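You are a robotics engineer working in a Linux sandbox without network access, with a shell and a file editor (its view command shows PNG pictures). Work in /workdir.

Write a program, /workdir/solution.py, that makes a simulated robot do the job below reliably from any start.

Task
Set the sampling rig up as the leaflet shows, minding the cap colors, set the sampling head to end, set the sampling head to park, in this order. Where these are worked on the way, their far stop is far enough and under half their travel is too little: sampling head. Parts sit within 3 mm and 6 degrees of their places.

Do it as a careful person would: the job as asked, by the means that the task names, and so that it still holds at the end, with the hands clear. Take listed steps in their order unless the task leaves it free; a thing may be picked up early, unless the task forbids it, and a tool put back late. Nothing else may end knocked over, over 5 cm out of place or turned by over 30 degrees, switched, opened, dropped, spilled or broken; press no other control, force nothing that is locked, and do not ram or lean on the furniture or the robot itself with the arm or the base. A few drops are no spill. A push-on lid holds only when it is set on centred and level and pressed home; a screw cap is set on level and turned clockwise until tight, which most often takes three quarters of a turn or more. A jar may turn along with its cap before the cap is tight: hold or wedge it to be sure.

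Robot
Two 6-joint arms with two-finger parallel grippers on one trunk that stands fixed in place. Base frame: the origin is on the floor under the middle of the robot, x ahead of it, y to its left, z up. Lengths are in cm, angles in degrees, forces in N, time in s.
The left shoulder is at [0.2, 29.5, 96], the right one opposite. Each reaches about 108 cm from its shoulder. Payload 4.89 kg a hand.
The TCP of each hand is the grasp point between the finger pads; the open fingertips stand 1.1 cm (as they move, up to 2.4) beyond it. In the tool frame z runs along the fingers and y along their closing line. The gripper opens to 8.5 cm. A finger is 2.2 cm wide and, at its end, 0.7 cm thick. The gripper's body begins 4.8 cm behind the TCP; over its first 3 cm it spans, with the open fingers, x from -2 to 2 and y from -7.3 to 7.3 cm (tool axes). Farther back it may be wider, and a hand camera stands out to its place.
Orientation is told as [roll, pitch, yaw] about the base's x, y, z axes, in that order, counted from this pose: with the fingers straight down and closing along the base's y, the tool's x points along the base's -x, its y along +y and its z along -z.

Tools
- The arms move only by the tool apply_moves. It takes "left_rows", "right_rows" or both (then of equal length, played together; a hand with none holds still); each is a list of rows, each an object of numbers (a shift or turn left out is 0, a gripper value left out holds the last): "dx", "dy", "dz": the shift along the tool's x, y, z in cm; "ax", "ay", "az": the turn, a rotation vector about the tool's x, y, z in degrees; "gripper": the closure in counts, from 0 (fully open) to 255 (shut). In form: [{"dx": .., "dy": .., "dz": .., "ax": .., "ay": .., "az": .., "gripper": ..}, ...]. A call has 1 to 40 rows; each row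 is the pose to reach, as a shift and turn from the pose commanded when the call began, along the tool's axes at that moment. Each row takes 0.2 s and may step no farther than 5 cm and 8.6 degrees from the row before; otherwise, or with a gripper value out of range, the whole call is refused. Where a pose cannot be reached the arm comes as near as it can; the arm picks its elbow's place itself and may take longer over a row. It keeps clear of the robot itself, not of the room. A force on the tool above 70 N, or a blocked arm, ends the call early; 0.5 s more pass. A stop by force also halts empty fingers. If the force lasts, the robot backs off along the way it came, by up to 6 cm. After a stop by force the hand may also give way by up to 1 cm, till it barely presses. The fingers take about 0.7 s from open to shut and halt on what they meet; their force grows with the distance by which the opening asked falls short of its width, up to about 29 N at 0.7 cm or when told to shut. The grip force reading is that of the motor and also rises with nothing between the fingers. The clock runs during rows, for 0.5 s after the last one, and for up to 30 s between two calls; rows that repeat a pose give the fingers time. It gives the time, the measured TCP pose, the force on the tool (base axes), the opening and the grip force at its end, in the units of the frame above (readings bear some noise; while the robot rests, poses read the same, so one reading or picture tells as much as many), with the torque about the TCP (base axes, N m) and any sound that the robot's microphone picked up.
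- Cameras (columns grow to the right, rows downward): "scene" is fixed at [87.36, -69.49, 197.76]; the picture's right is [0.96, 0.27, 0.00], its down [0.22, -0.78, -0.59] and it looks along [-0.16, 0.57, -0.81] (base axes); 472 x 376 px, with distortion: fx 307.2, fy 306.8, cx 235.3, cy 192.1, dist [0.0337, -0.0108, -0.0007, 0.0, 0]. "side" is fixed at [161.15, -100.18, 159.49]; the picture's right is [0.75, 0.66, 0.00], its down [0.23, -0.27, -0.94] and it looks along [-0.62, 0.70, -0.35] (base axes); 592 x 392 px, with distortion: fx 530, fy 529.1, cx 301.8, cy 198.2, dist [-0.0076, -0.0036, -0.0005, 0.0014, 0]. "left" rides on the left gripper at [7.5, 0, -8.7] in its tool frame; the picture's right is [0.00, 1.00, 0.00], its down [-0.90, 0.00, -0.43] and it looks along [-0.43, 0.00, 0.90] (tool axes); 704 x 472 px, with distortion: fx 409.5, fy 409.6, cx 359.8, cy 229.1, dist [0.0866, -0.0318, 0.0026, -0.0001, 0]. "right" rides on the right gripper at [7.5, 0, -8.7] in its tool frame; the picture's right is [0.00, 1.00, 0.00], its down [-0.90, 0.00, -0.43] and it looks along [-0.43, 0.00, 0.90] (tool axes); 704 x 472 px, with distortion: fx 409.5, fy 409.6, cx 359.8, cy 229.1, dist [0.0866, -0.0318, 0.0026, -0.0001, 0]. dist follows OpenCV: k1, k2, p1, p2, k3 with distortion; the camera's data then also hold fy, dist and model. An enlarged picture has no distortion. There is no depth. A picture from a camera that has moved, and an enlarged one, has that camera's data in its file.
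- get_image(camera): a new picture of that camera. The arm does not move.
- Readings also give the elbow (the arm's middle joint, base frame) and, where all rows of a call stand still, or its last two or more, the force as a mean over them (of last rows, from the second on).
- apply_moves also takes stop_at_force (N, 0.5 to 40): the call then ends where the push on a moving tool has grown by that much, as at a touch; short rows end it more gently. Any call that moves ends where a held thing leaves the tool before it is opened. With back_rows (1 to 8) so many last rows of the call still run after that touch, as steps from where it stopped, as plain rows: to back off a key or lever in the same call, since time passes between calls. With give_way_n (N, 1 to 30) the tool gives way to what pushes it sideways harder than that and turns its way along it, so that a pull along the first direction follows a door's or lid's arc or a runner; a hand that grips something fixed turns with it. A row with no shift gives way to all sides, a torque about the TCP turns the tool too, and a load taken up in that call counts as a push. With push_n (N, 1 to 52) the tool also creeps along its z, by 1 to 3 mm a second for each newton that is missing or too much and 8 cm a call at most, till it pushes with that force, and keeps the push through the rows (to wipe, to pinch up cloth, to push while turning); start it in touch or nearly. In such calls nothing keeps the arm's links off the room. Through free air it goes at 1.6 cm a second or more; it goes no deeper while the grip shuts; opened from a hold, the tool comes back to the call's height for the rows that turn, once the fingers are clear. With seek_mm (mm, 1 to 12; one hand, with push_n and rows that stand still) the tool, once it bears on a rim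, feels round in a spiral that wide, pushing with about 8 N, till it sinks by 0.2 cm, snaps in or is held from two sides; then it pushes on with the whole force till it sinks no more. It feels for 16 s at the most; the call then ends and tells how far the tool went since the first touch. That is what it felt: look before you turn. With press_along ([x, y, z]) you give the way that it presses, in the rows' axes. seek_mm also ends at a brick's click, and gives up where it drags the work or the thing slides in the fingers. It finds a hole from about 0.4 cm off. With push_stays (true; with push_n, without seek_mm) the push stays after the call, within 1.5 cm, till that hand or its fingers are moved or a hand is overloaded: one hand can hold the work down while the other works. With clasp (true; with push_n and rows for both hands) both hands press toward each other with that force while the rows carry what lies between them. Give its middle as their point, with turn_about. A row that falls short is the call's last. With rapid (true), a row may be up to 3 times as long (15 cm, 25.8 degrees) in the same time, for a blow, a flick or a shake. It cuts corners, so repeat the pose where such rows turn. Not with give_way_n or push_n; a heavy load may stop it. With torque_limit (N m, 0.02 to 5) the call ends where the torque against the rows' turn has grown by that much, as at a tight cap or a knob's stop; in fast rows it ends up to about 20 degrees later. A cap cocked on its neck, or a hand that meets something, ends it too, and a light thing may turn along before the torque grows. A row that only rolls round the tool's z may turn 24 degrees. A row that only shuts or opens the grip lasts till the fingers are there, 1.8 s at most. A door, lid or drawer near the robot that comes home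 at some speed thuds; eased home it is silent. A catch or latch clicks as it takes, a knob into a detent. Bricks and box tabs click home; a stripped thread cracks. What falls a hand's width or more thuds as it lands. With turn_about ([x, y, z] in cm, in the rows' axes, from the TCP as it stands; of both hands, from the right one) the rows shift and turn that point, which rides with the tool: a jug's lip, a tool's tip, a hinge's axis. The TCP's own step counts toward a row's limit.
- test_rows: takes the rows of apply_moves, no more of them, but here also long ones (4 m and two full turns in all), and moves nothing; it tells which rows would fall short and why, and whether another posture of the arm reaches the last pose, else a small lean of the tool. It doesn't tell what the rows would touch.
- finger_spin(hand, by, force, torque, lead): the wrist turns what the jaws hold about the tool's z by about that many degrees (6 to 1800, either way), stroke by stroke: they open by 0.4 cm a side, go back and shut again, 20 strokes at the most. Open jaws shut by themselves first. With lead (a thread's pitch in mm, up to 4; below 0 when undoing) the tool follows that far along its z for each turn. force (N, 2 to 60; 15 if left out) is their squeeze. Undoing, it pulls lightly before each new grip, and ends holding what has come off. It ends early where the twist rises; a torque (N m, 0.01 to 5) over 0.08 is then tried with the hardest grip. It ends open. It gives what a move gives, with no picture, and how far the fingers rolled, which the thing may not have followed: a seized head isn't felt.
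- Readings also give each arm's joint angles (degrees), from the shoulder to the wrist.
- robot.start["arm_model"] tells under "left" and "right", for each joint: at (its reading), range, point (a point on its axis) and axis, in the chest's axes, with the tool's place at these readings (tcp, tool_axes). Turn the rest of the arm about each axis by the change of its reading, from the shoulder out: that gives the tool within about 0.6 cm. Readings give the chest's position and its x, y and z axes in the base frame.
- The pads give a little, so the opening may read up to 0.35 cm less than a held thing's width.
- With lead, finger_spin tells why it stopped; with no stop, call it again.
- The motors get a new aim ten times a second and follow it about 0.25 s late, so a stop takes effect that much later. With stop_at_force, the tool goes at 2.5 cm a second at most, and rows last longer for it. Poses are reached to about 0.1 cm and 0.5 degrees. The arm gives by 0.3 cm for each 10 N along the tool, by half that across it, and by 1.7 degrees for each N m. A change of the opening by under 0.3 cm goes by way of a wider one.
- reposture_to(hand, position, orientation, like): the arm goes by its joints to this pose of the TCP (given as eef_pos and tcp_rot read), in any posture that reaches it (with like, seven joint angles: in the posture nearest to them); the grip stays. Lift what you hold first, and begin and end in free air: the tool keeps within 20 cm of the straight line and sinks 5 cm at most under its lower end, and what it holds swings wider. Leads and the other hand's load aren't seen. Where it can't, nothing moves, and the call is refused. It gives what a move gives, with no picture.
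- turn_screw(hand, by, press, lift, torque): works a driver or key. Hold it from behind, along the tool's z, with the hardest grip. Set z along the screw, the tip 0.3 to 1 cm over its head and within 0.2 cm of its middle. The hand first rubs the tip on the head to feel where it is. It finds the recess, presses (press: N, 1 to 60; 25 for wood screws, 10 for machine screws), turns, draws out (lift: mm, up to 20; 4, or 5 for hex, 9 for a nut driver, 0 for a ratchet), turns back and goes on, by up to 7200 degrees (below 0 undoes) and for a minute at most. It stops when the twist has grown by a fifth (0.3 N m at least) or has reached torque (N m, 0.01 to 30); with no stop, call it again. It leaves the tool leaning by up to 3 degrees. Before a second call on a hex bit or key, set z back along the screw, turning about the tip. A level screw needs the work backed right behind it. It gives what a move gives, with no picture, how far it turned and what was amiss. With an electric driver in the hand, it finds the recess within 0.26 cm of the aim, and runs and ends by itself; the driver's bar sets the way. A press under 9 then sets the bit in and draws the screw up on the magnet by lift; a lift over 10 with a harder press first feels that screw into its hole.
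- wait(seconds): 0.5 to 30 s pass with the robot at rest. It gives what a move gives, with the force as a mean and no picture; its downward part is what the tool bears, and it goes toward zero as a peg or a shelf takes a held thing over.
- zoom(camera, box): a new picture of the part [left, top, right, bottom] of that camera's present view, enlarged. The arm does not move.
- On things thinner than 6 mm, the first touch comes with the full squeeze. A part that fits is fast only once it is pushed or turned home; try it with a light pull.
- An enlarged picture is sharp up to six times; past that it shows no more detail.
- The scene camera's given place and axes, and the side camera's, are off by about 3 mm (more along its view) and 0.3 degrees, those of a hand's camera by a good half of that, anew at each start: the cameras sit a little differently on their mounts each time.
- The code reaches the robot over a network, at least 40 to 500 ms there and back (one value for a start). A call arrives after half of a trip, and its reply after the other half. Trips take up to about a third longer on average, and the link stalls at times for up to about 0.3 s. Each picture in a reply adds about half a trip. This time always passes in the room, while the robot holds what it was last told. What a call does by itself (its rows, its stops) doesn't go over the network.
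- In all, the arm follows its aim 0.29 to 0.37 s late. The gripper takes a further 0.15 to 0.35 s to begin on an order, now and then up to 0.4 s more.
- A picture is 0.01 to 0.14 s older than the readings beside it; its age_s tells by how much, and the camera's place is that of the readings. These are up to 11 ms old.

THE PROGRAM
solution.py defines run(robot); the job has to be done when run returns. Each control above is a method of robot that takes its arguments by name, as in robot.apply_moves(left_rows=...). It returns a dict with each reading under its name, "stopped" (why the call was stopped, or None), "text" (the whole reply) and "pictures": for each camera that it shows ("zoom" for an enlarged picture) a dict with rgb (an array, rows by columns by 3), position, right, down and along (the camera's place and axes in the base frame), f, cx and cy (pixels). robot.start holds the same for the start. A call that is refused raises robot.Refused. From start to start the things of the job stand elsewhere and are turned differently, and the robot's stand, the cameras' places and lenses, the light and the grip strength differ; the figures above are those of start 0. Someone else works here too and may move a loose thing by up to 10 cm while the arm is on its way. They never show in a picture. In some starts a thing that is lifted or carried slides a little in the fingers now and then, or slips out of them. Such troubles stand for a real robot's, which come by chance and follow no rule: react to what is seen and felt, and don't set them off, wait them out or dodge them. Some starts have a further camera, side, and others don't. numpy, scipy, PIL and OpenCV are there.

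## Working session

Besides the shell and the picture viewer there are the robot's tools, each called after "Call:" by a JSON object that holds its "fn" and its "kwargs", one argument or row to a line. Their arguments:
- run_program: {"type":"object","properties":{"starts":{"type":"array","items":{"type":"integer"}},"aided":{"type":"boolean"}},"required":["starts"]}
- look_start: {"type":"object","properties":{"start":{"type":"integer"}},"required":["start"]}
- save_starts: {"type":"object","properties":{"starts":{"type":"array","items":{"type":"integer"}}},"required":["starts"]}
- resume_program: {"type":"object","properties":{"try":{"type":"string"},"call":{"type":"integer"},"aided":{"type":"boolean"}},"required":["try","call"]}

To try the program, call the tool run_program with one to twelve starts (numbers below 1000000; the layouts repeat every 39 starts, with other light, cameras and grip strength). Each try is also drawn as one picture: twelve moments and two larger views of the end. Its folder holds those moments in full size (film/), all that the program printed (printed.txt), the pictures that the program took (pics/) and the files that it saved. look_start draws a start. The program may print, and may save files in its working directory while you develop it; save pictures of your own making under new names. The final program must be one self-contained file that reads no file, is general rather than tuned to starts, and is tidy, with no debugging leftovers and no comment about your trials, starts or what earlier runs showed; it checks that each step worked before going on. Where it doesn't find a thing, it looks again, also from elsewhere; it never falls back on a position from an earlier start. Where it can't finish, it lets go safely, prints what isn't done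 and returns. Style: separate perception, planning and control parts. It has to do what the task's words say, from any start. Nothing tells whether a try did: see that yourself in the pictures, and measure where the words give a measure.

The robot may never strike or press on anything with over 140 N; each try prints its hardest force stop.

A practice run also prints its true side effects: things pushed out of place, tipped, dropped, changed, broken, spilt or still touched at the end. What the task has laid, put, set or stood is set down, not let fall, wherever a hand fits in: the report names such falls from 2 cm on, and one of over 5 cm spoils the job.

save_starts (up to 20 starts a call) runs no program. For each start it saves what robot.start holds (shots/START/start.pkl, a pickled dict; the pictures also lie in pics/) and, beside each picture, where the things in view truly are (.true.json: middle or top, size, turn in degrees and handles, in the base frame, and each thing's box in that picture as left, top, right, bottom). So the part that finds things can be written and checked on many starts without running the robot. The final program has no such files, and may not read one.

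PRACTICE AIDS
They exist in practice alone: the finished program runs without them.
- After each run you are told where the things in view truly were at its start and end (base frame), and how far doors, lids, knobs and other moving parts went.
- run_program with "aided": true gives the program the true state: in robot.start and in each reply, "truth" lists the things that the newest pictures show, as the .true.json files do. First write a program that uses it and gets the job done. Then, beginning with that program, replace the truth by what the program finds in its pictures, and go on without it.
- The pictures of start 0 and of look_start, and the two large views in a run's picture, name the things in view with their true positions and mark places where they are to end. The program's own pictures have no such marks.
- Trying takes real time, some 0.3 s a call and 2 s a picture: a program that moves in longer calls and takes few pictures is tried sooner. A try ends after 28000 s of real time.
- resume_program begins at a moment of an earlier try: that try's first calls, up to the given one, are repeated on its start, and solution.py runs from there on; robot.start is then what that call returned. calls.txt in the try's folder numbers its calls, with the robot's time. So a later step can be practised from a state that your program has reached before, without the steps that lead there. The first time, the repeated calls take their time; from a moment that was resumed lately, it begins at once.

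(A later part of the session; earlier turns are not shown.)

```bash
cd /workdir; cat src/e_parts.py src/f_routes.py
```

```text
from d_rig import *  # build: drop
from z_weights import WEIGHTS  # build: drop

# =====================================================================================
# Perception: the loose parts
# =====================================================================================

LAYERS = [("down", 3, 16), ("conv", 16, 16), ("down", 16, 32), ("conv", 32, 32), ("down", 32, 32), ("conv", 32, 32),
          ("down", 32, 32), ("conv", 32, 32), ("conv", 32, 32), ("up", 32, 32), ("conv", 32, 32), ("up", 32, 32),
          ("conv", 32, 32), ("up", 32, 16), ("conv", 16, 32), ("out", 32, len(CLASSES))]
OPENINGS = ("mouth", "well")
LARGEST_SCALE = 27.0


@cache
def network():
    """Matrix and bias of each layer. WEIGHTS holds, for each, the columns' scales, the bias and the rounded matrix."""
    data, at, layers = lzma.decompress(base64.b85decode("".join(WEIGHTS.split()))), 0, []
    for kind, inputs, outputs in LAYERS:
        rows, columns = inputs * {"down": 4, "conv": 9}.get(kind, 1), outputs * (4 if kind == "up" else 1)
        scale, bias = np.frombuffer(data, np.float16, 2 * columns, at).astype(np.float32).reshape(2, columns)
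        layers.append((np.frombuffer(data, np.int8, rows * columns, at + 4 * columns).reshape(rows, columns) * scale, bias))
        at += (4 + rows) * columns
    return layers


def classify(rgb, white):
    """The probability of each class at every second pixel, by a small U-shaped convolutional network."""
    height, width = rgb.shape[:2]
    x = np.pad((np.sqrt(rgb / np.float32(white)) - 0.7) * 4, ((0, -height % 16), (0, -width % 16), (0, 0)), mode="edge")
    skips = []
    for (kind, inputs, outputs), (matrix, bias) in zip(LAYERS, network()):
        h, w = x.shape[:2]
        if kind == "down":
            skips.append(x)
            x = np.maximum(x.reshape(h // 2, 2, w // 2, -1).swapaxes(1, 2).reshape(h // 2, w // 2, -1) @ matrix + bias, 0)
        elif kind == "conv":
            padded = np.pad(x, ((1, 1), (1, 1), (0, 0)))
            rows = np.concatenate([padded[:, k:k + w] for k in range(3)], axis=-1)
            total = sum(rows[k:k + h] @ part for k, part in enumerate(np.split(matrix, 3)))
            x = np.maximum(total + bias + (x if inputs == outputs else 0), 0)
        elif kind == "up":
            x = (x @ matrix + bias).reshape(h, w, 2, -1).swapaxes(1, 2).reshape(2 * h, 2 * w, -1) + skips.pop()
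        else:
            x = x @ matrix + bias
    x = np.exp(x - x.max(axis=-1, keepdims=True))[:height // 2, :width // 2]
    return x / x.sum(axis=-1, keepdims=True)


def label(view, focus):
    """Adds the class maps to a view, working at a size that suits things as far away as the focus."""
    size = 2 * np.round(view.size / 2 * min(1.0, LARGEST_SCALE / view.scale_at(focus))).astype(int)
    chances = classify(cv2.resize(view.rgb, tuple(size), interpolation=cv2.INTER_AREA), np.percentile(view.rgb, 85) + 10)
    view.labels = np.round(255 * np.moveaxis(chances, -1, 0)).astype(np.uint8)
    return view


def class_map(view, names):
    total = view.labels[[CLASSES.index(name) for name in set(names)]].sum(axis=0, dtype=np.float32) / 255
    return cv2.resize(total, tuple(view.size), interpolation=cv2.INTER_LINEAR)


def in_sight(view, points, solids, slack=0.3):
    """Which points lie in the picture, hidden neither by the hand's fingers nor by the solids."""
    uv = view.project(points)
    seen = view.inside(uv) & ~pick(view.fingers, uv) & ((points - view.eye) @ view.T[:3, 2] > 1)
    rays, lengths = unit(points - view.eye), np.linalg.norm(points - view.eye, axis=-1)
    middle = points.reshape(-1, 3).mean(axis=0)
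    spread, toward = np.linalg.norm(points - middle, axis=-1).max(), unit(middle - view.eye)
    for solid in solids:
        if np.linalg.norm(np.cross(solid.T[:3, 3] - view.eye, toward)) < spread + np.linalg.norm(solid.half):
            seen &= solid.entry(view.eye, rays) > lengths - slack
    return seen


@dataclass(eq=False)
class Part:
    """A loose part, with the name of the seat that it is in, and the views that showed it where it now is."""
    kind: Kind
    T: np.ndarray
    seat: str = None
    views: list = field(default_factory=list)

    @property
    def middle(self):
        return apply(self.T, self.kind.middle)

    def solids(self):
        return [section.carried(self.T, "part") for section in self.kind.sections if section.name not in OPENINGS]


def compare(kind, T, view, occluders):
    """How well a part at T matches a view: the overlap of expected and seen classes (0 to 1), and the area in sight."""
    sections = [section.carried(T) for section in kind.sections]
    uv = view.project(np.vstack([section.corners() for section in sections]))
    scale = view.scale_at(apply(T, kind.middle))
    step = max(1.0, 0.08 * kind.width * scale)
    low, high = np.maximum(uv.min(axis=0), 0), np.minimum(uv.max(axis=0), view.size - 1)
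    grid = np.stack(np.meshgrid(*[np.arange(a, b, step) for a, b in zip(low, high)]), axis=-1).reshape(-1, 2)
    if not len(grid):
        return 0.0, 0.0
    rays = view.rays(grid)
    entries = np.stack([section.entry(view.eye, rays) for section in sections])
    hit = np.isfinite(entries.min(axis=0))
    if not hit.any():
        return 0.0, 0.0
    seen = in_sight(view, view.eye + rays[hit] * entries.min(axis=0)[hit, None], occluders, 0.1)
    classes = np.array([CLASSES.index(section.name) for section in sections])[entries.argmin(axis=0)[hit][seen]]
    chances = pick(np.moveaxis(view.labels, 0, -1), (grid[hit][seen] + 0.5) * view.labels.shape[2] / view.size[0] - 0.5) / 255
    area = (step / scale) ** 2
    if not len(classes):
        return 0.0, 0.0
    present, counts = np.unique(classes, return_counts=True)
    match = np.average([chances[classes == c, c].mean() for c in present], weights=np.sqrt(counts))
    return float(match), area * len(classes)


def agreement(kind, T, views, occluders):
    """The match over all views that show enough of the part, and how many do."""
    matches = [match for match, area in (compare(kind, T, view, occluders) for view in views) if area > 0.4 * kind.width**2]
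    return (float(np.mean(matches)) if matches else 0.0), len(matches)


def part_marks(kind, T, view, occluders, reach):
    """The outlines of a part's sections as found in the class maps of one view."""
    marks, openings = [], [section.name for section in kind.sections if section.name in OPENINGS]
    bodies = [section for section in kind.sections if section.name not in OPENINGS]
    pixels = max(2.5, reach * view.scale_at(apply(T, kind.middle)))
    for section in kind.sections:
        if section.name in OPENINGS and dot(unit(view.eye - apply(T, section.T[:3, 3])), T[:3, 2]) < 0.3:
            continue
        points, normals = outline(view, section.corners(), T, 3.0)
        others = [body.carried(T) for body in bodies if body is not section and section.name not in OPENINGS]
        inward = apply(T, points + 0.08 * unit(section.T[:3, 3] - points))
        keep = in_sight(view, apply(T, points), occluders) & in_sight(view, inward, others, 0.15)
        if keep.sum() > 2:
            image = class_map(view, [section.name] + openings)
            marks.append(mark_edges(view, image, points[keep], normals[keep], T, pixels, 0.3))
    return marks


def fit_part(kind, T, views, occluders, reaches, stiffness=None):
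    """Fits a part's pose to its outlines. stiffness(T) gives residuals that hold the pose to what is known of it."""
    centre = pose(kind.middle)
    for reach in reaches:
        marks = [m for view in views for m in part_marks(kind, T, view, occluders, reach) if len(m.points)]
        if not marks:
            break

        def moved(x):
            return nudged(T @ centre, x) @ inverse(centre)

        def misfit(x):
            at = moved(x)
            return np.concatenate([m.misfit(at) for m in marks])

        def prior(x):
            return np.concatenate([x * [1, 1, 1, 0.1, 0.1, 0.1], stiffness(moved(x)) if stiffness else []])

        T = moved(robust_solve(misfit, 6, prior, max(1.0, 6 * reach))[0])
    return T


def standing_on(level):
    """A stiffness that keeps a part upright with its foot at this height."""
    return lambda T: 3000 * np.array([T[0, 2], T[1, 2], 0.2 * (T[2, 3] - level)])


def held_like(expected, tool):
    """A stiffness that lets a held part slide and pivot between the pads, and hardly do anything else."""
    def stiffness(T):
        motion = inverse(tool) @ T @ inverse(expected) @ tool
        return np.concatenate([apply(motion, [0, 0, 1.5]) - [0, 0, 1.5], turn_of(motion[:3, :3])]) * [8, 60, 8, 6, 0.6, 6]
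    return stiffness


def fit_held(kind, expected, tool, view):
    """The pose of a held part, from the picture of the hand that holds it."""
    return expected


class Ballot:
    """A grid of points in a box, on which views vote for the classes that they show there."""

    def __init__(self, views, region, shut_out):
        self.views, self.shape = views, np.ceil(region.half / 0.2).astype(int)
        cells = (np.indices(self.shape).reshape(3, -1).T + 0.5) / self.shape
        self.points = apply(region.T, (2 * cells - 1) * region.half)
        allowed = np.all([solid.distance(self.points) > 0 for solid in shut_out], axis=0)
        self.sights, self.count = [], np.zeros(len(self.points), np.float32)
        for view in views:
            uv = view.project(self.points)
            seen = np.flatnonzero(allowed & view.inside(uv) & ~pick(view.fingers, uv))
            self.sights.append((seen, np.round(uv[seen]).astype(np.int16)))
            self.count[seen] += 1

    def spots(self, name, apart, count):
        """The likeliest places of a class, best first."""
        total = np.zeros_like(self.count)
        for view, (seen, uv) in zip(self.views, self.sights):
            total[seen] += class_map(view, [name])[uv[:, 1], uv[:, 0]]
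        score = np.where(total > 1.2, total / (self.count + 0.5), 0).reshape(self.shape) ** 2
        score = ndimage.gaussian_filter(score, apart / 1.6, mode="constant")
        peaks = np.flatnonzero((score == ndimage.maximum_filter(score, 2 * int(apart / 0.8) + 1)) & (score > 0.02))
        return self.points[peaks[np.argsort(-score.ravel()[peaks])[:count]]]


def attitudes(kind):
    """Orientations in which to try a part first."""
    if kind.name == "block":
        leans = turn([[0, 0, 0], [12, 0, 0], [-12, 0, 0], [0, 14, 0], [0, -14, 0]])
        return (turn(np.arange(0, 180, 4.0)[:, None] * UP)[:, None] @ leans).reshape(-1, 3, 3)
    tilts = range(15, 181, 15) if kind.name != "syringe" else (15, 60, 75, 90)
    return turn([[0, 0, 0]] + [tilt * heading(azimuth) for tilt in tilts
                               for azimuth in np.linspace(0, 360, int(24 * np.sin(np.radians(tilt))) + 1, endpoint=False)])


def guess_poses(kind, spot, views, floor):
    """The best few poses that put the part's first section (the block: one of its wells) at the spot."""
    R = attitudes(kind)
    anchors = [section.T[:3, 3] for section in (kind.sections[1:] if kind.name == "block" else kind.sections[:1])]
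    T = np.concatenate([pose(spot - R @ anchor, R) for anchor in anchors])
    bodies = [section for section in kind.sections if section.name not in OPENINGS]
    probes = np.vstack([(b.corners()[::4 if b.round else 1] - b.T[:3, 3]) * 0.75 + b.T[:3, 3] for b in bodies])
    holes = np.array([s.T[:3, 3] for s in kind.sections if s.name in OPENINGS]).reshape(-1, 3)
    score = -0.3 * len(views) * np.maximum(floor - 0.3 - apply(T, probes)[..., 2].min(axis=1), 0)
    for view in views:
        score += pick(class_map(view, [s.name for s in kind.sections]), view.project(apply(T, probes))).mean(axis=1)
        if len(holes):
            facing = dot(unit(view.eye - spot), T[:, :3, 2]) > 0.2
            score += 0.5 * facing * (pick(class_map(view, OPENINGS), view.project(apply(T, holes))).mean(axis=1) - 0.3)
    return T[np.argsort(-score)[:3]]


def find_part(kind, ballot, occluders, floor, known):
    """The best match for a part of this kind other than the known parts; None if there is no good one."""
    sign, size = ("well", 1.2) if kind.name == "block" else (kind.sections[0].name, min(kind.width, 2.4))
    best, best_match = None, 0.55
    for spot in ballot.spots(sign, size, 5):
        if any(solid.distance(spot) < 0.3 for part in known if part.kind is kind for solid in part.solids()):
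            continue
        near = sorted((view for view in ballot.views if view.inside(view.project(spot))), key=lambda v: -v.scale_at(spot))[:6]
        for T in guess_poses(kind, spot, near, floor):
            T = fit_part(kind, T, near, occluders, (0.8, 0.4, 0.25))
            match, count = agreement(kind, T, near, occluders)
            middle = apply(T, kind.middle)
            clear = middle[2] > floor and all(np.linalg.norm(part.middle - middle) > 1.0 for part in known)
            if match > best_match and count >= 2 and clear:
                best, best_match = Part(kind, T, views=near), match
            if best_match > 0.8:
                return best
    return best
from c_views import *  # build: drop

# =====================================================================================
# Planning: free space, routes and viewpoints
# =====================================================================================


def carry_balls(T, balls):
    return np.column_stack([apply(T, balls[:, :3]), balls[:, 3]])


def clearance(balls, solids, far):
    """For each set of balls (..., n, 4): its least distance from the solids, or far if that is more."""
    least = np.full(balls.shape[:-1], far)
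    if least.size:
        low, high = balls[..., :3].reshape(-1, 3).min(axis=0), balls[..., :3].reshape(-1, 3).max(axis=0)
        for solid in solids:
            if solid.distance((low + high) / 2) < np.linalg.norm(high - low) / 2 + balls[..., 3].max() + far:
                least = np.minimum(least, solid.distance(balls[..., :3]) - balls[..., 3])
    return least.min(axis=-1)


class Body:
    """Balls that move as one, sorted into bunches so that those far from a solid can be passed over."""

    def __init__(self, balls):
        bunches = [balls]
        while len(bunches[0]) > 20:
            bunches = [half for b in bunches
                       for half in np.array_split(b[np.argsort(b[:, np.ptp(b[:, :3], axis=0).argmax()])], 2)]
        self.bunches = np.array([np.resize(bunch, bunches[0].shape) for bunch in bunches])
        self.middles = self.bunches[..., :3].mean(axis=1)
        self.extents = (np.linalg.norm(self.bunches[..., :3] - self.middles[:, None], axis=-1) + self.bunches[..., 3]).max(axis=1)
        self.middle = self.middles.mean(axis=0)
        self.extent = (np.linalg.norm(self.middles - self.middle, axis=1) + self.extents).max()

    def clearance(self, T, solids, far):
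        """For each pose: the least distance from the solids, or far if that is more."""
        shape, T = T.shape[:-2], T.reshape(-1, 4, 4)
        least, middle, middles = np.full(len(T), far), apply(T, self.middle), apply(T, self.middles)
        for solid in solids:
            near = np.flatnonzero(solid.distance(middle) - self.extent < least)
            if len(near):
                at, bunch = np.nonzero(solid.distance(middles[near]) - self.extents < least[near, None])
                balls = self.bunches[bunch]
                gaps = solid.distance(apply(T[near[at]], balls[..., :3])) - balls[..., 3]
                np.minimum.at(least, near[at], gaps.min(axis=1))
        return least.reshape(shape)


def line(a, b, step=1.5, turn_step=5.0):
    """Poses along the straight way from a to b, both included."""
    twist = turn_of(b[:3, :3] @ a[:3, :3].T)
    count = int(np.ceil(max(np.linalg.norm(b[:3, 3] - a[:3, 3]) / step, np.linalg.norm(twist) / turn_step, 1)))
    share = np.linspace(0, 1, count + 1)[:, None]
    return pose(a[:3, 3] * (1 - share) + b[:3, 3] * share, turn(share * twist) @ a[:3, :3])


@dataclass
class Space:
    """What one arm has to keep clear of. gaps: the openings it goes with; load: balls that cover what it holds."""
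    kinematics: Kinematics
    solids: list
    gaps: tuple = (FULL_GAP,)
    load: np.ndarray = field(default_factory=lambda: np.zeros((0, 4)))

    def arm_room(self, T):
        """Room that the arm's links have at tool poses T (< 0: out of reach or too near something)."""
        _, chain, room = self.kinematics.solve(T)
        ok = room > 0
        room[ok] = np.minimum(room[ok], clearance(link_balls(chain[ok]), self.solids, 6.0) - 0.7)
        return room

    @cached_property
    def hand(self):
        between = [beads((0, -gap / 2, z), (0, gap / 2, z), PAD_HALF, 1.2) for gap in self.gaps
                   for z in fingertip(gap) - np.array([PAD_HALF, 3.2])]
        return Body(np.vstack([*map(finger_balls, self.gaps), *between, HAND_BODY, self.load]))

    def hand_room(self, T, far):
        return self.hand.clearance(T, self.solids, far)

    def allows(self, path, margin):
        """Whether a path keeps the margin, which may taper to the room there is at its two ends."""
        q = self.kinematics.solve(path)[0]
        arm = self.arm_room(path)
        if np.abs(np.diff(q, axis=0)).max(initial=0) > 30 or arm.min() < min(0.0, arm[0] - 0.2):
            return False
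        hand = self.hand_room(path, margin)
        run = np.concatenate([[0], np.cumsum(np.linalg.norm(np.diff(path[:, :3, 3], axis=0), axis=1))])
        taper = np.minimum(hand[0] + 0.2 * np.maximum(run - 5, 0), hand[-1] + 0.2 * np.maximum(run[-1] - run - 5, 0))
        return bool(np.all(hand >= np.minimum(margin, taper - 0.1) - 1e-6))

    def swing(self, a, b):
        """Poses from a to b with all joints moving evenly."""
        qa, qb = self.kinematics.solve(np.stack([a, b]))[0]
        path = self.kinematics.forward(np.linspace(qa, qb, int(np.abs(qb - qa)[:3].sum() / 1.5 + np.abs(qb - qa).max() / 4) + 2))
        path[0], path[-1] = a, b
        return path

    def ways_out(self, T, height):
        """Poses at least this high to which the tool can rise from T, straight up or drawing back toward the shoulder."""
        rise = max(height - T[2, 3], 0.0)
        inward = unit((self.kinematics.base - T[:3, 3]) * [1, 1, 0])
        for back in (0, 5, 10, 16):
            top = shifted(T, rise * UP + back * inward)
            if self.kinematics.solve(top)[2] > 0:
                knee = shifted(T, min(rise, 3.0) * UP)
                return np.concatenate([line(T, knee), line(knee, top)[1:]]) if back else line(T, top)
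        return None

    def route(self, a, b, floor, margin=1.5):
        """A free path between two tool poses, as low as may be; None if there is none."""
        tried = set()
        for height in floor + np.array([0, 9, 12, 16, 21, 26, 31, 37, 44]):
            key = (max(height, a[2, 3]), max(height, b[2, 3]))
            rise, fall = self.ways_out(a, height), self.ways_out(b, height)
            if key in tried or rise is None or fall is None:
                continue
            tried.add(key)
            for middle in (line(rise[-1], fall[-1]), self.swing(rise[-1], fall[-1])):
                path = np.concatenate([rise, middle[1:], fall[-2::-1]])
                if self.allows(path, margin):
                    return path
        return self.detour(a, b, floor, margin)

    def detour(self, a, b, floor, margin):
        """A free path by way of a pose drawn in toward the shoulder."""
        for height, reach in itertools.product((12, 22, 32, 40), (42, 52, 34)):
            rise, fall = self.ways_out(a, floor + height), self.ways_out(b, floor + height)
            if rise is None or fall is None:
                continue
            legs = [rise]
            for end in (rise[-1], fall[-1]):
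                out = unit((end[:3, 3] - self.kinematics.base) * [1, 1, 0])
                drawn_in = pose(self.kinematics.base * [1, 1, 0] + reach * out + (floor + 36) * UP,
                                frame_along((0, 0, 0), -UP, end[:3, 0])[:3, :3])
                legs.append(self.swing(legs[-1][-1], drawn_in)[1:])
            path = np.concatenate(legs + [self.swing(legs[-1][-1], fall[-1])[1:], fall[-2::-1]])
            if self.allows(path, margin):
                return path
        return None


def tool_poses_facing(target, distances, tilts, azimuths, rolls=(0,)):
    """Tool poses whose camera faces the target, tilted from straight down toward each azimuth."""
    distance, tilt, azimuth, roll = np.array(list(itertools.product(distances, tilts, azimuths, rolls)), float).T
    R = (turn(azimuth[:, None] * UP) @ turn(tilt[:, None] * [0, -1, 0]) @ turn([180, 0, 0]) @ turn([0, 0, -90])
         @ turn(roll[:, None] * UP))
    return pose(target - distance[:, None] * R[:, :, 2], R) @ inverse(CAMERA_MOUNT)


def hidden(eyes, points, solids):
    """For each eye, the share of the points that the solids hide."""
    covered = np.zeros((len(eyes), len(points)), bool)
    for k, point in enumerate(points):
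        rays, lengths = unit(eyes - point), np.linalg.norm(eyes - point, axis=1)
        for solid in solids:
            if solid.distance(point) > 0:
                covered[:, k] |= solid.entry(point, rays) < lengths
    return covered.mean(axis=1)


def viewpoints(space, now, points, occluders, distance, tilt, earlier):
    """Tool poses for a picture of the points from about this distance and tilt, unlike the earlier views, with costs."""
    target = points.mean(axis=0)
    tools = tool_poses_facing(target, distance * np.array([1, 1.25, 1.6]), range(2, 63, 12), range(0, 360, 20), (-35, 0, 35))
    tools = tools[space.arm_room(tools) > 0.3]
    tools = tools[space.hand_room(tools, 3.0) > 2.5]
    eyes = (tools @ CAMERA_MOUNT)[:, :3, 3]
    joints = space.kinematics.solve(np.concatenate([now[None], tools]))[0]
    cost = (np.abs(angle_between(eyes - target, UP) - tilt) / 15 + 3 * (np.linalg.norm(eyes - target, axis=1) / distance - 1)
            + np.abs(joints[1:] - joints[0]).max(axis=1) / 120 + 8 * hidden(eyes, points, occluders))
    for view in earlier:
        if view.inside(view.project(target)):
            cost += 3 * np.maximum(1 - angle_between(eyes - target, view.eye - target) / 35, 0)
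    order = np.argsort(cost)[:4]
    return list(zip(cost[order], tools[order]))
```

```bash
cd /workdir; cat src/g_moves.py
```

```text
from e_parts import *  # build: drop
from f_routes import *  # build: drop

# =====================================================================================
# Planning: what is where, and how to move a part
# =====================================================================================

BACK_OFF = 6.0
OVER_RIM = 1.2
PLAY = 0.7
LEAST_ROOM = 0.1
RELAY_COST = 7.0


@dataclass
class Seat:
    """The pose in which a part is to be left, and how deep it sits there. A passing place has no name."""
    T: np.ndarray
    depth: float = 0.0
    name: str = None


@dataclass
class World:
    """What is known of the bench. misses: tool poses at which something went wrong."""
    stage: np.ndarray
    board: np.ndarray
    travel: float = 0.0
    parts: list = field(default_factory=list)
    misses: list = field(default_factory=list)

    @property
    def head(self):
        return self.stage @ pose([0, HEAD_PARK - self.travel, HEAD_HEIGHT])

    @property
    def leaflet(self):
        return self.board @ LEAFLET_BY_BOARD

    def supports(self):
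        return [BENCH.carried(self.board), BOARD.carried(self.board), PLATE.carried(self.stage)]

    def fixtures(self):
        return ([solid.carried(self.stage) for solid in GANTRY + RINGS + STOPS]
                + [solid.carried(self.head) for solid in HEAD_SOLIDS]
                + [solid.carried(self.board) for solid in [SLEEVE, *BOARD_RACKS]]
                + [solid.carried(self.leaflet) for solid in LEAFLET_SOLIDS])

    def surroundings(self):
        return ROBOT_SOLIDS + [solid.carried(self.board) for solid in APPARATUS]

    def loose(self, *without):
        return [solid for part in self.parts if part not in without for solid in part.solids()]

    def occluders(self, *without):
        return self.supports()[1:] + self.fixtures() + self.loose(*without)

    def solids(self, *without):
        return self.supports() + self.fixtures() + self.surroundings() + self.loose(*without)

    def seated(self, name):
        return next((part for part in self.parts if part.seat == name), None)

    def riders(self):
        """The parts that sit in the head."""
        body = HEAD_BODY.carried(self.head)
        return [part for part in self.parts if any(body.distance(solid.T[:3, 3]) < 1.5 for solid in part.solids())]

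    def slid(self, travel):
        """This world with the head, and all that it carries, at another place on its rail."""
        shift, riders = (self.travel - travel) * self.stage[:3, 1], self.riders()
        parts = [Part(part.kind, shifted(part.T, shift), part.seat) if part in riders else part for part in self.parts]
        return World(self.stage, self.board, travel, parts, self.misses)

    def seat(self, name):
        """A seat by its name: "block", "well 1" to "well 5" from the PARK side, a ring's, "pocket 1" or 2, "hole"."""
        word, _, number = name.partition(" ")
        if word == "well":
            block = self.seated("block").T
            wells = sorted(WELLS, key=lambda well: -dot(block[:3, 1], self.stage[:3, 1]) * well[1])
            return Seat(block @ pose([*wells[int(number) - 1], KINDS["block"].height - WELL_DEPTH]), WELL_DEPTH, name)
        if word == "pocket":
            return Seat(self.head @ pose([*POCKETS[int(number) - 1], -POCKET_DEPTH]), POCKET_DEPTH, name)
        if word == "hole":
            return Seat(self.head @ pose([*SYRINGE_HOLE, -HUB_HEIGHT]), HUB_HEIGHT, name)
        if word == "block":
            return Seat(self.stage @ pose([*BLOCK_SEAT, 0]), STOP_HEIGHT, name)
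        return Seat(self.stage @ pose([*CUP_SEATS[word], 0]), RING_HEIGHT, name)

    def level_under(self, points):
        """The height of the bench, board or plate at each place."""
        level = np.full(points.shape[:-1], self.board[2, 3])
        for solid in self.supports()[1:]:
            top = solid.T[2, 3] + solid.half[2]
            level = np.where(solid.distance(points * [1, 1, 0] + top * UP) < 0.01, top, level)
        return level

    def free_spots(self, part):
        """Level places with room for this part, and how much room each has."""
        radius = part.kind.width / 2
        grid = apply(self.board, lattice(np.arange(-10, 16, 1.5), np.arange(-19, 56, 1.5), [0])[:, :3])
        grid[:, 2] = self.level_under(grid)
        reserved = box("block seat", (-2, 2), (-7.5, 7.5), (0, 3)).carried(self.seat("block").T)
        solids = self.fixtures() + self.surroundings() + self.loose(part) + [reserved, PLUG.carried(self.board)]
        room = np.min([solid.distance(grid + lift * UP) for solid in solids for lift in (0.4, 3, 9)], axis=0) - radius
        keep = (room > 1.2) & (np.ptp(self.level_under(grid[:, None] + circle(radius + 1.2, 0, count=8)), axis=1) == 0)
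        return grid[keep], room[keep]


def sits_in(part, seat):
    """Whether a part is at a seat, to well within what the task allows."""
    return np.linalg.norm(part.middle - apply(seat.T, part.kind.middle)) < 0.27 and angle_between(part.T[:3, 2], UP) < 6


def centred(kind, held):
    """A part's pose in tool axes once the pads have squared it up between them."""
    line_of_pads = np.array([0.0, 1.0, 0.0])
    z = unit(held[:3, 2] * [1, 0, 1])
    x = line_of_pads * np.sign(held[1, 0]) if kind.name == "block" else held[:3, 0]
    centre = apply(held, kind.middle) * [1, 0, 1]
    return frame_along(centre - kind.height / 2 * z, z, x)


def seating(seat, near, held, kind):
    """The tool pose next to a given one that puts a part held like this at the seat's pose."""
    now = near @ held
    x = seat[:3, 0] * np.sign(dot(seat[:3, 0], now[:3, 0])) if kind.name == "block" else now[:3, 0]
    return frame_along(seat[:3, 3], seat[:3, 2], x) @ inverse(held)


def load_balls(kind):
    """Balls that cover a part, in its own axes."""
    if kind.name == "block":
        return np.vstack([lattice([-0.8, 0.8], np.linspace(-6.3, 6.3, 9), [1.3], 1.3), lattice([-2, 2], [-7.5, 7.5], [0, 2.6])])
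    return np.vstack([beads(s.T[:3, 3] - (s.half[2] - 0.5 * s.half[0]) * UP, s.T[:3, 3] + (s.half[2] - 0.5 * s.half[0]) * UP,
                            s.half[0], 0.8) for s in kind.sections if s.name not in OPENINGS])


def grasp_pose(kind, tilt, low, reach):
    """The tool's pose in the part's axes, leaning by tilt about its closing line.

    The pads' corners come down to the height low, and at most as far as reach beyond the part's axis.
    """
    sine, cosine = abs(np.sin(np.radians(tilt))), abs(np.cos(np.radians(tilt)))
    across, height = min(1.2 * sine, reach - PAD_HALF * cosine), low + PAD_HALF * sine
    R = turn([0, tilt, 0]) @ TOOL_DOWN
    pad_end = np.array([-np.sign(tilt) * across, 0, height if abs(tilt) <= 90 else kind.height - height])
    return pose(pad_end - fingertip(kind.width) * R[:, 2], R)


@cache
def grasps_of(name):
    """The grasps of a kind of part (or of the knob), and how much each is to be avoided."""
    kind, options = {**KINDS, "knob": KNOB_KIND}[name], []
    tilts = [0] + [sign * tilt for tilt in (15, 30, 45, 60, 75, 89, 105, 120, 135) for sign in (1, -1)]
    reaches = sorted({3.0, kind.width / 2 - 0.2, 0.55}, reverse=True)
    for tilt, (rank, low), reach in itertools.product(tilts, enumerate(kind.grip_heights), reaches):
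        T, cost = grasp_pose(kind, tilt, low, reach), 0.5 * rank + 0.5 * reaches.index(reach) + 0.3 * (tilt < 0)
        if reach < 3 and (abs(tilt) < 40 or name in ("block", "knob") or np.allclose(T, options[-1][0])):
            continue
        if name != "block":
            options.append((T, cost))
        elif abs(tilt) < 50:
            options += [(pose([0, along, 0], turn([0, 0, 90])) @ T, cost + abs(along)) for along in (0, -1.5, 1.5, -3, 3)]
    return np.array([T for T, _ in options]), np.array([cost for _, cost in options])


def backed_off(T, distance=BACK_OFF):
    return shifted(T, -distance * T[..., :3, 2])


def lift_for(part):
    """How far a part has to rise to be free of any holder."""
    return HUB_HEIGHT + 1.8 if part.kind.name == "syringe" and part.T[2, 2] > 0.8 else 4.0


@cache
def gripping_hand(width, play):
    """The hand as it comes to a part of this width, with the pads where they will be once shut on it."""
    balls = np.vstack([finger_balls(width + play), pad_balls(width - 0.1), HAND_BODY])
    balls[balls[:, 3] > 0, 3] += 0.4
    return Body(balls)


class Dock:
    """The ways in which one hand can hold a part at one place: a cost for each grasp and spin about the part's axis."""

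    def __init__(self, kinematics, world, kind, T, lift, grasps, without=()):
        self.width, self.lift = kind.width, lift
        self.space = Space(kinematics, world.solids(*without))
        self.groups = [[s] for s in world.supports()] + [
            [s for s in world.fixtures() + world.surroundings() if s.name != kind.name], world.loose(*without)]
        if kind.name != "block":
            T = frame_along(T[:3, 3], T[:3, 2], -UP if abs(T[2, 2]) < 0.99 else world.stage[:3, 0])
        spins = np.arange(0, 360, 180.0 if kind.name == "block" else 10.0)
        self.tools = T @ pose(R=turn(spins[:, None] * UP)) @ grasps[:, None]
        self.cost = np.full(self.tools.shape[:2], np.inf)
        self.checked = np.zeros(self.cost.shape, bool)
        ends = np.stack([self.tools, backed_off(self.tools), shifted(self.tools, lift * UP)])
        reach = kinematics.solve(ends)[2].min(axis=0)
        ok = (reach > 0) & (self.tools[..., 2, 2] < 0.05)
        lean = angle_between(self.tools[..., :3, 2], -UP) / 45
        self.extra = 0.3 * np.maximum(3 - reach, 0) + 0.6 * lean**2 + 0.25 * lean**4
        for miss in world.misses:
            alike = np.linalg.norm(self.tools[..., :3, 3] - miss[:3, 3], axis=-1) < 1.0
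            self.extra += 3.0 * alike * (np.abs(dot(self.tools[..., :3, 1], miss[:3, 1])) > 0.93)
        plug = PLUG.carried(world.board)
        self.extra += 1.0 * (plug.distance(self.tools[..., :3, 3] + 2.4 * self.tools[..., :3, 2]) < 0.5 * kind.width + 0.8)
        self.cost[ok] = self.extra[ok] + self.crowding(self.tools[ok][:, None])

    def crowding(self, paths, play=PLAY):
        """The cost of how near the hand comes to things along each path."""
        total = np.zeros(len(paths))
        for group in self.groups:
            ok = np.isfinite(total)
            room = gripping_hand(self.width, play).clearance(paths[ok], group, 0.7).min(axis=-1)
            total[ok] += np.where(room < LEAST_ROOM, np.inf, 3 * ((0.7 - room) / 0.6) ** 2)
        return total

    def best(self, grasp):
        """The best spin for this grasp, checked along the hand's way in and out."""
        while True:
            at = grasp, np.argmin(self.cost[grasp])
            if self.checked[at] or np.isinf(self.cost[at]):
                return at
            T = self.tools[at]
            path = np.concatenate([line(backed_off(T), T, 0.8), line(T, shifted(T, self.lift * UP), 0.8)])
            jump = np.abs(np.diff(self.space.kinematics.solve(path)[0], axis=0)).max()
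            free = jump < 30 and self.space.arm_room(path[::2]).min() > 0
            self.cost[at] = self.extra[at] + self.crowding(path[None])[0] if free else np.inf
            self.checked[at] = True

    def opening(self, T):
        """The widest useful opening with which to come to a tool pose."""
        path = line(backed_off(T), T, 0.8)[None]
        least = self.crowding(path)[0]
        return self.width + next(play for play in (2.0, 1.5, 1.1, PLAY) if self.crowding(path, play)[0] <= least + 0.4)


@dataclass
class Move:
    """One hand takes a part at the tool pose pick, coming with this opening, and leaves it at a seat."""
    side: str
    part: Part
    seat: Seat
    pick: np.ndarray
    place: np.ndarray
    opening: float
    cost: float


class Planner:
    """Chooses hands and grasps, and passing places where a part cannot go straight to its seat."""

    def __init__(self, kinematics, world):
        self.kinematics, self.world = kinematics, world

    def docks(self, kind, T, lift, without):
        return {side: Dock(kinematics, self.world, kind, T, lift, grasps_of(kind.name)[0], without)
                for side, kinematics in self.kinematics.items()}

    def join(self, part, seat, picks, places):
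        """The cheapest move between two sets of docks; None if no grasp suits both."""
        moves = []
        for side in self.kinematics:
            pick, place = picks[side], places[side]
            while True:
                total = grasps_of(part.kind.name)[1] + pick.cost.min(axis=1) + place.cost.min(axis=1)
                grasp = np.argmin(total)
                if np.isinf(total[grasp]):
                    break
                a, b = pick.best(grasp), place.best(grasp)
                if grasps_of(part.kind.name)[1][grasp] + pick.cost[a] + place.cost[b] <= total[grasp]:
                    moves.append(Move(side, part, seat, pick.tools[a], place.tools[b], pick.opening(pick.tools[a]), total[grasp]))
                    break
        return min(moves, key=lambda move: move.cost, default=None)

    def passing_places(self, part, toward, count):
        """Places at which to leave a part for a while, best first. One that does not stand may be laid on its side."""
        spots, room = self.world.free_spots(part)
        spans = [np.linalg.norm(spots - kinematics.base, axis=1) for kinematics in self.kinematics.values()]
        badness = (2 * np.maximum(4.5 - room, 0) + 0.3 * np.maximum(np.max(spans, axis=0) - 78, 0)
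                   + 0.05 * (np.linalg.norm(spots - part.middle, axis=1) + np.linalg.norm(spots - toward, axis=1)))
        chosen = []
        for spot in spots[np.argsort(badness)]:
            if len(chosen) < count and all(np.linalg.norm(spot - other) > 7 for other in [*chosen, part.middle]):
                chosen.append(spot)
        upright = [Seat(pose(spot)) for spot in chosen]
        if part.T[2, 2] > 0.7:
            return upright
        lying = [Seat(frame_along(spot + part.kind.width / 2 * UP - part.kind.height / 2 * axis, axis))
                 for spot in chosen[:3] for axis in heading(azimuth_of(spot) + np.array([180, 120, 240]))]
        return lying[:3] + upright[:3] + lying[3:] + upright[3:]

    def first_move(self, part, seat, ignored=()):
        """The first move that brings a part toward its seat, with the cost of all of them; None if there is none."""
        kind, without = part.kind, (part, *ignored)
        picks = self.docks(kind, part.T, lift_for(part), without)
        if all(np.isinf(dock.cost).all() for dock in picks.values()):
            return None
        places = self.docks(kind, seat.T, seat.depth + OVER_RIM, without)
        best = self.join(part, seat, picks, places)
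        if kind.name in ("block", "syringe"):
            return best
        for tried, stop in enumerate(self.passing_places(part, seat.T[:3, 3], 8)):
            if best and best.cost < RELAY_COST + 2 + tried:
                break
            between = self.docks(kind, stop.T, 4.0, without)
            first = self.join(part, stop, picks, between)
            second = first and self.join(part, seat, between, places)
            if second or first and part.T[2, 2] < -0.6:
                first.cost += RELAY_COST + (second.cost if second else 20)
                best = min(first, best or first, key=lambda move: move.cost)
        return best

    def clearing_move(self, part, seat):
        """A move that takes away a neighbour which is in the way; None if none would help."""
        options = []
        for other in self.world.parts:
            apart = min(solid.distance(part.middle) for solid in other.solids())
            if other is part or other.seat or other.kind.name in ("block", "syringe") or apart > 9:
                continue
            then = self.first_move(part, seat, [other])
            picks = then and self.docks(other.kind, other.T, lift_for(other), [other])
            for stop in self.passing_places(other, other.middle, 5) if then else ():
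                if np.linalg.norm(stop.T[:3, 3] - part.middle) > 10:
                    move = self.join(other, stop, picks, self.docks(other.kind, stop.T, 4.0, [other]))
                    if move:
                        move.cost += RELAY_COST + then.cost
                        options.append(move)
                        break
        return min(options, key=lambda move: move.cost, default=None)

    def placing(self, side, part, held, seat, near):
        """The tool pose that seats a part held like this (its pose in tool axes), near a given one; None if there is none."""
        dock = Dock(self.kinematics[side], self.world, part.kind, seat.T, seat.depth + OVER_RIM, inverse(held)[None], [part])
        dock.extra += np.linalg.norm(turn_of(near[:3, :3].T @ dock.tools[0, :, :3, :3]), axis=-1) / 60
        dock.cost += dock.extra
        at = dock.best(0)
        return dock.tools[at] if np.isfinite(dock.cost[at]) else None

    def slide(self, goal):
        """The hand, the grip on the knob and the opening that take the head farthest toward a travel, and how far."""
        grasps, dislike = grasps_of("knob")
        count = int(abs(goal - self.world.travel) / 4) + 2
        options = []
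        for side, kinematics in self.kinematics.items():
            worst = None
            for reached, travel in enumerate(np.linspace(self.world.travel, goal, count)):
                world = self.world.slid(travel)
                dock = Dock(kinematics, world, KNOB_KIND, world.head @ KNOB_FOOT, 0.0, grasps)
                first = dock if worst is None else first
                worst = dock.cost if worst is None else np.maximum(worst, dock.cost)
                cost = worst + dislike[:, None] + 2 * np.abs(dot(dock.tools[..., :3, 1], world.stage[:3, 0]))
                for at in zip(*np.unravel_index(np.argsort(cost, axis=None)[:20], cost.shape)):
                    a, b = first.tools[at], dock.tools[at]
                    path = np.concatenate([line(backed_off(a), a), line(a, b), line(b, backed_off(b))])
                    smooth = np.abs(np.diff(kinematics.solve(path)[0], axis=0)).max() < 30
                    if reached and np.isfinite(cost[at]) and smooth and dock.space.arm_room(path).min() > 0:
                        options.append((cost[at] - 10 * reached, side, a, first, travel))
                        break
        if not options:
            return None
        _, side, grip, dock, travel = min(options, key=lambda option: option[0])
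        return side, grip, dock.opening(grip), travel
```

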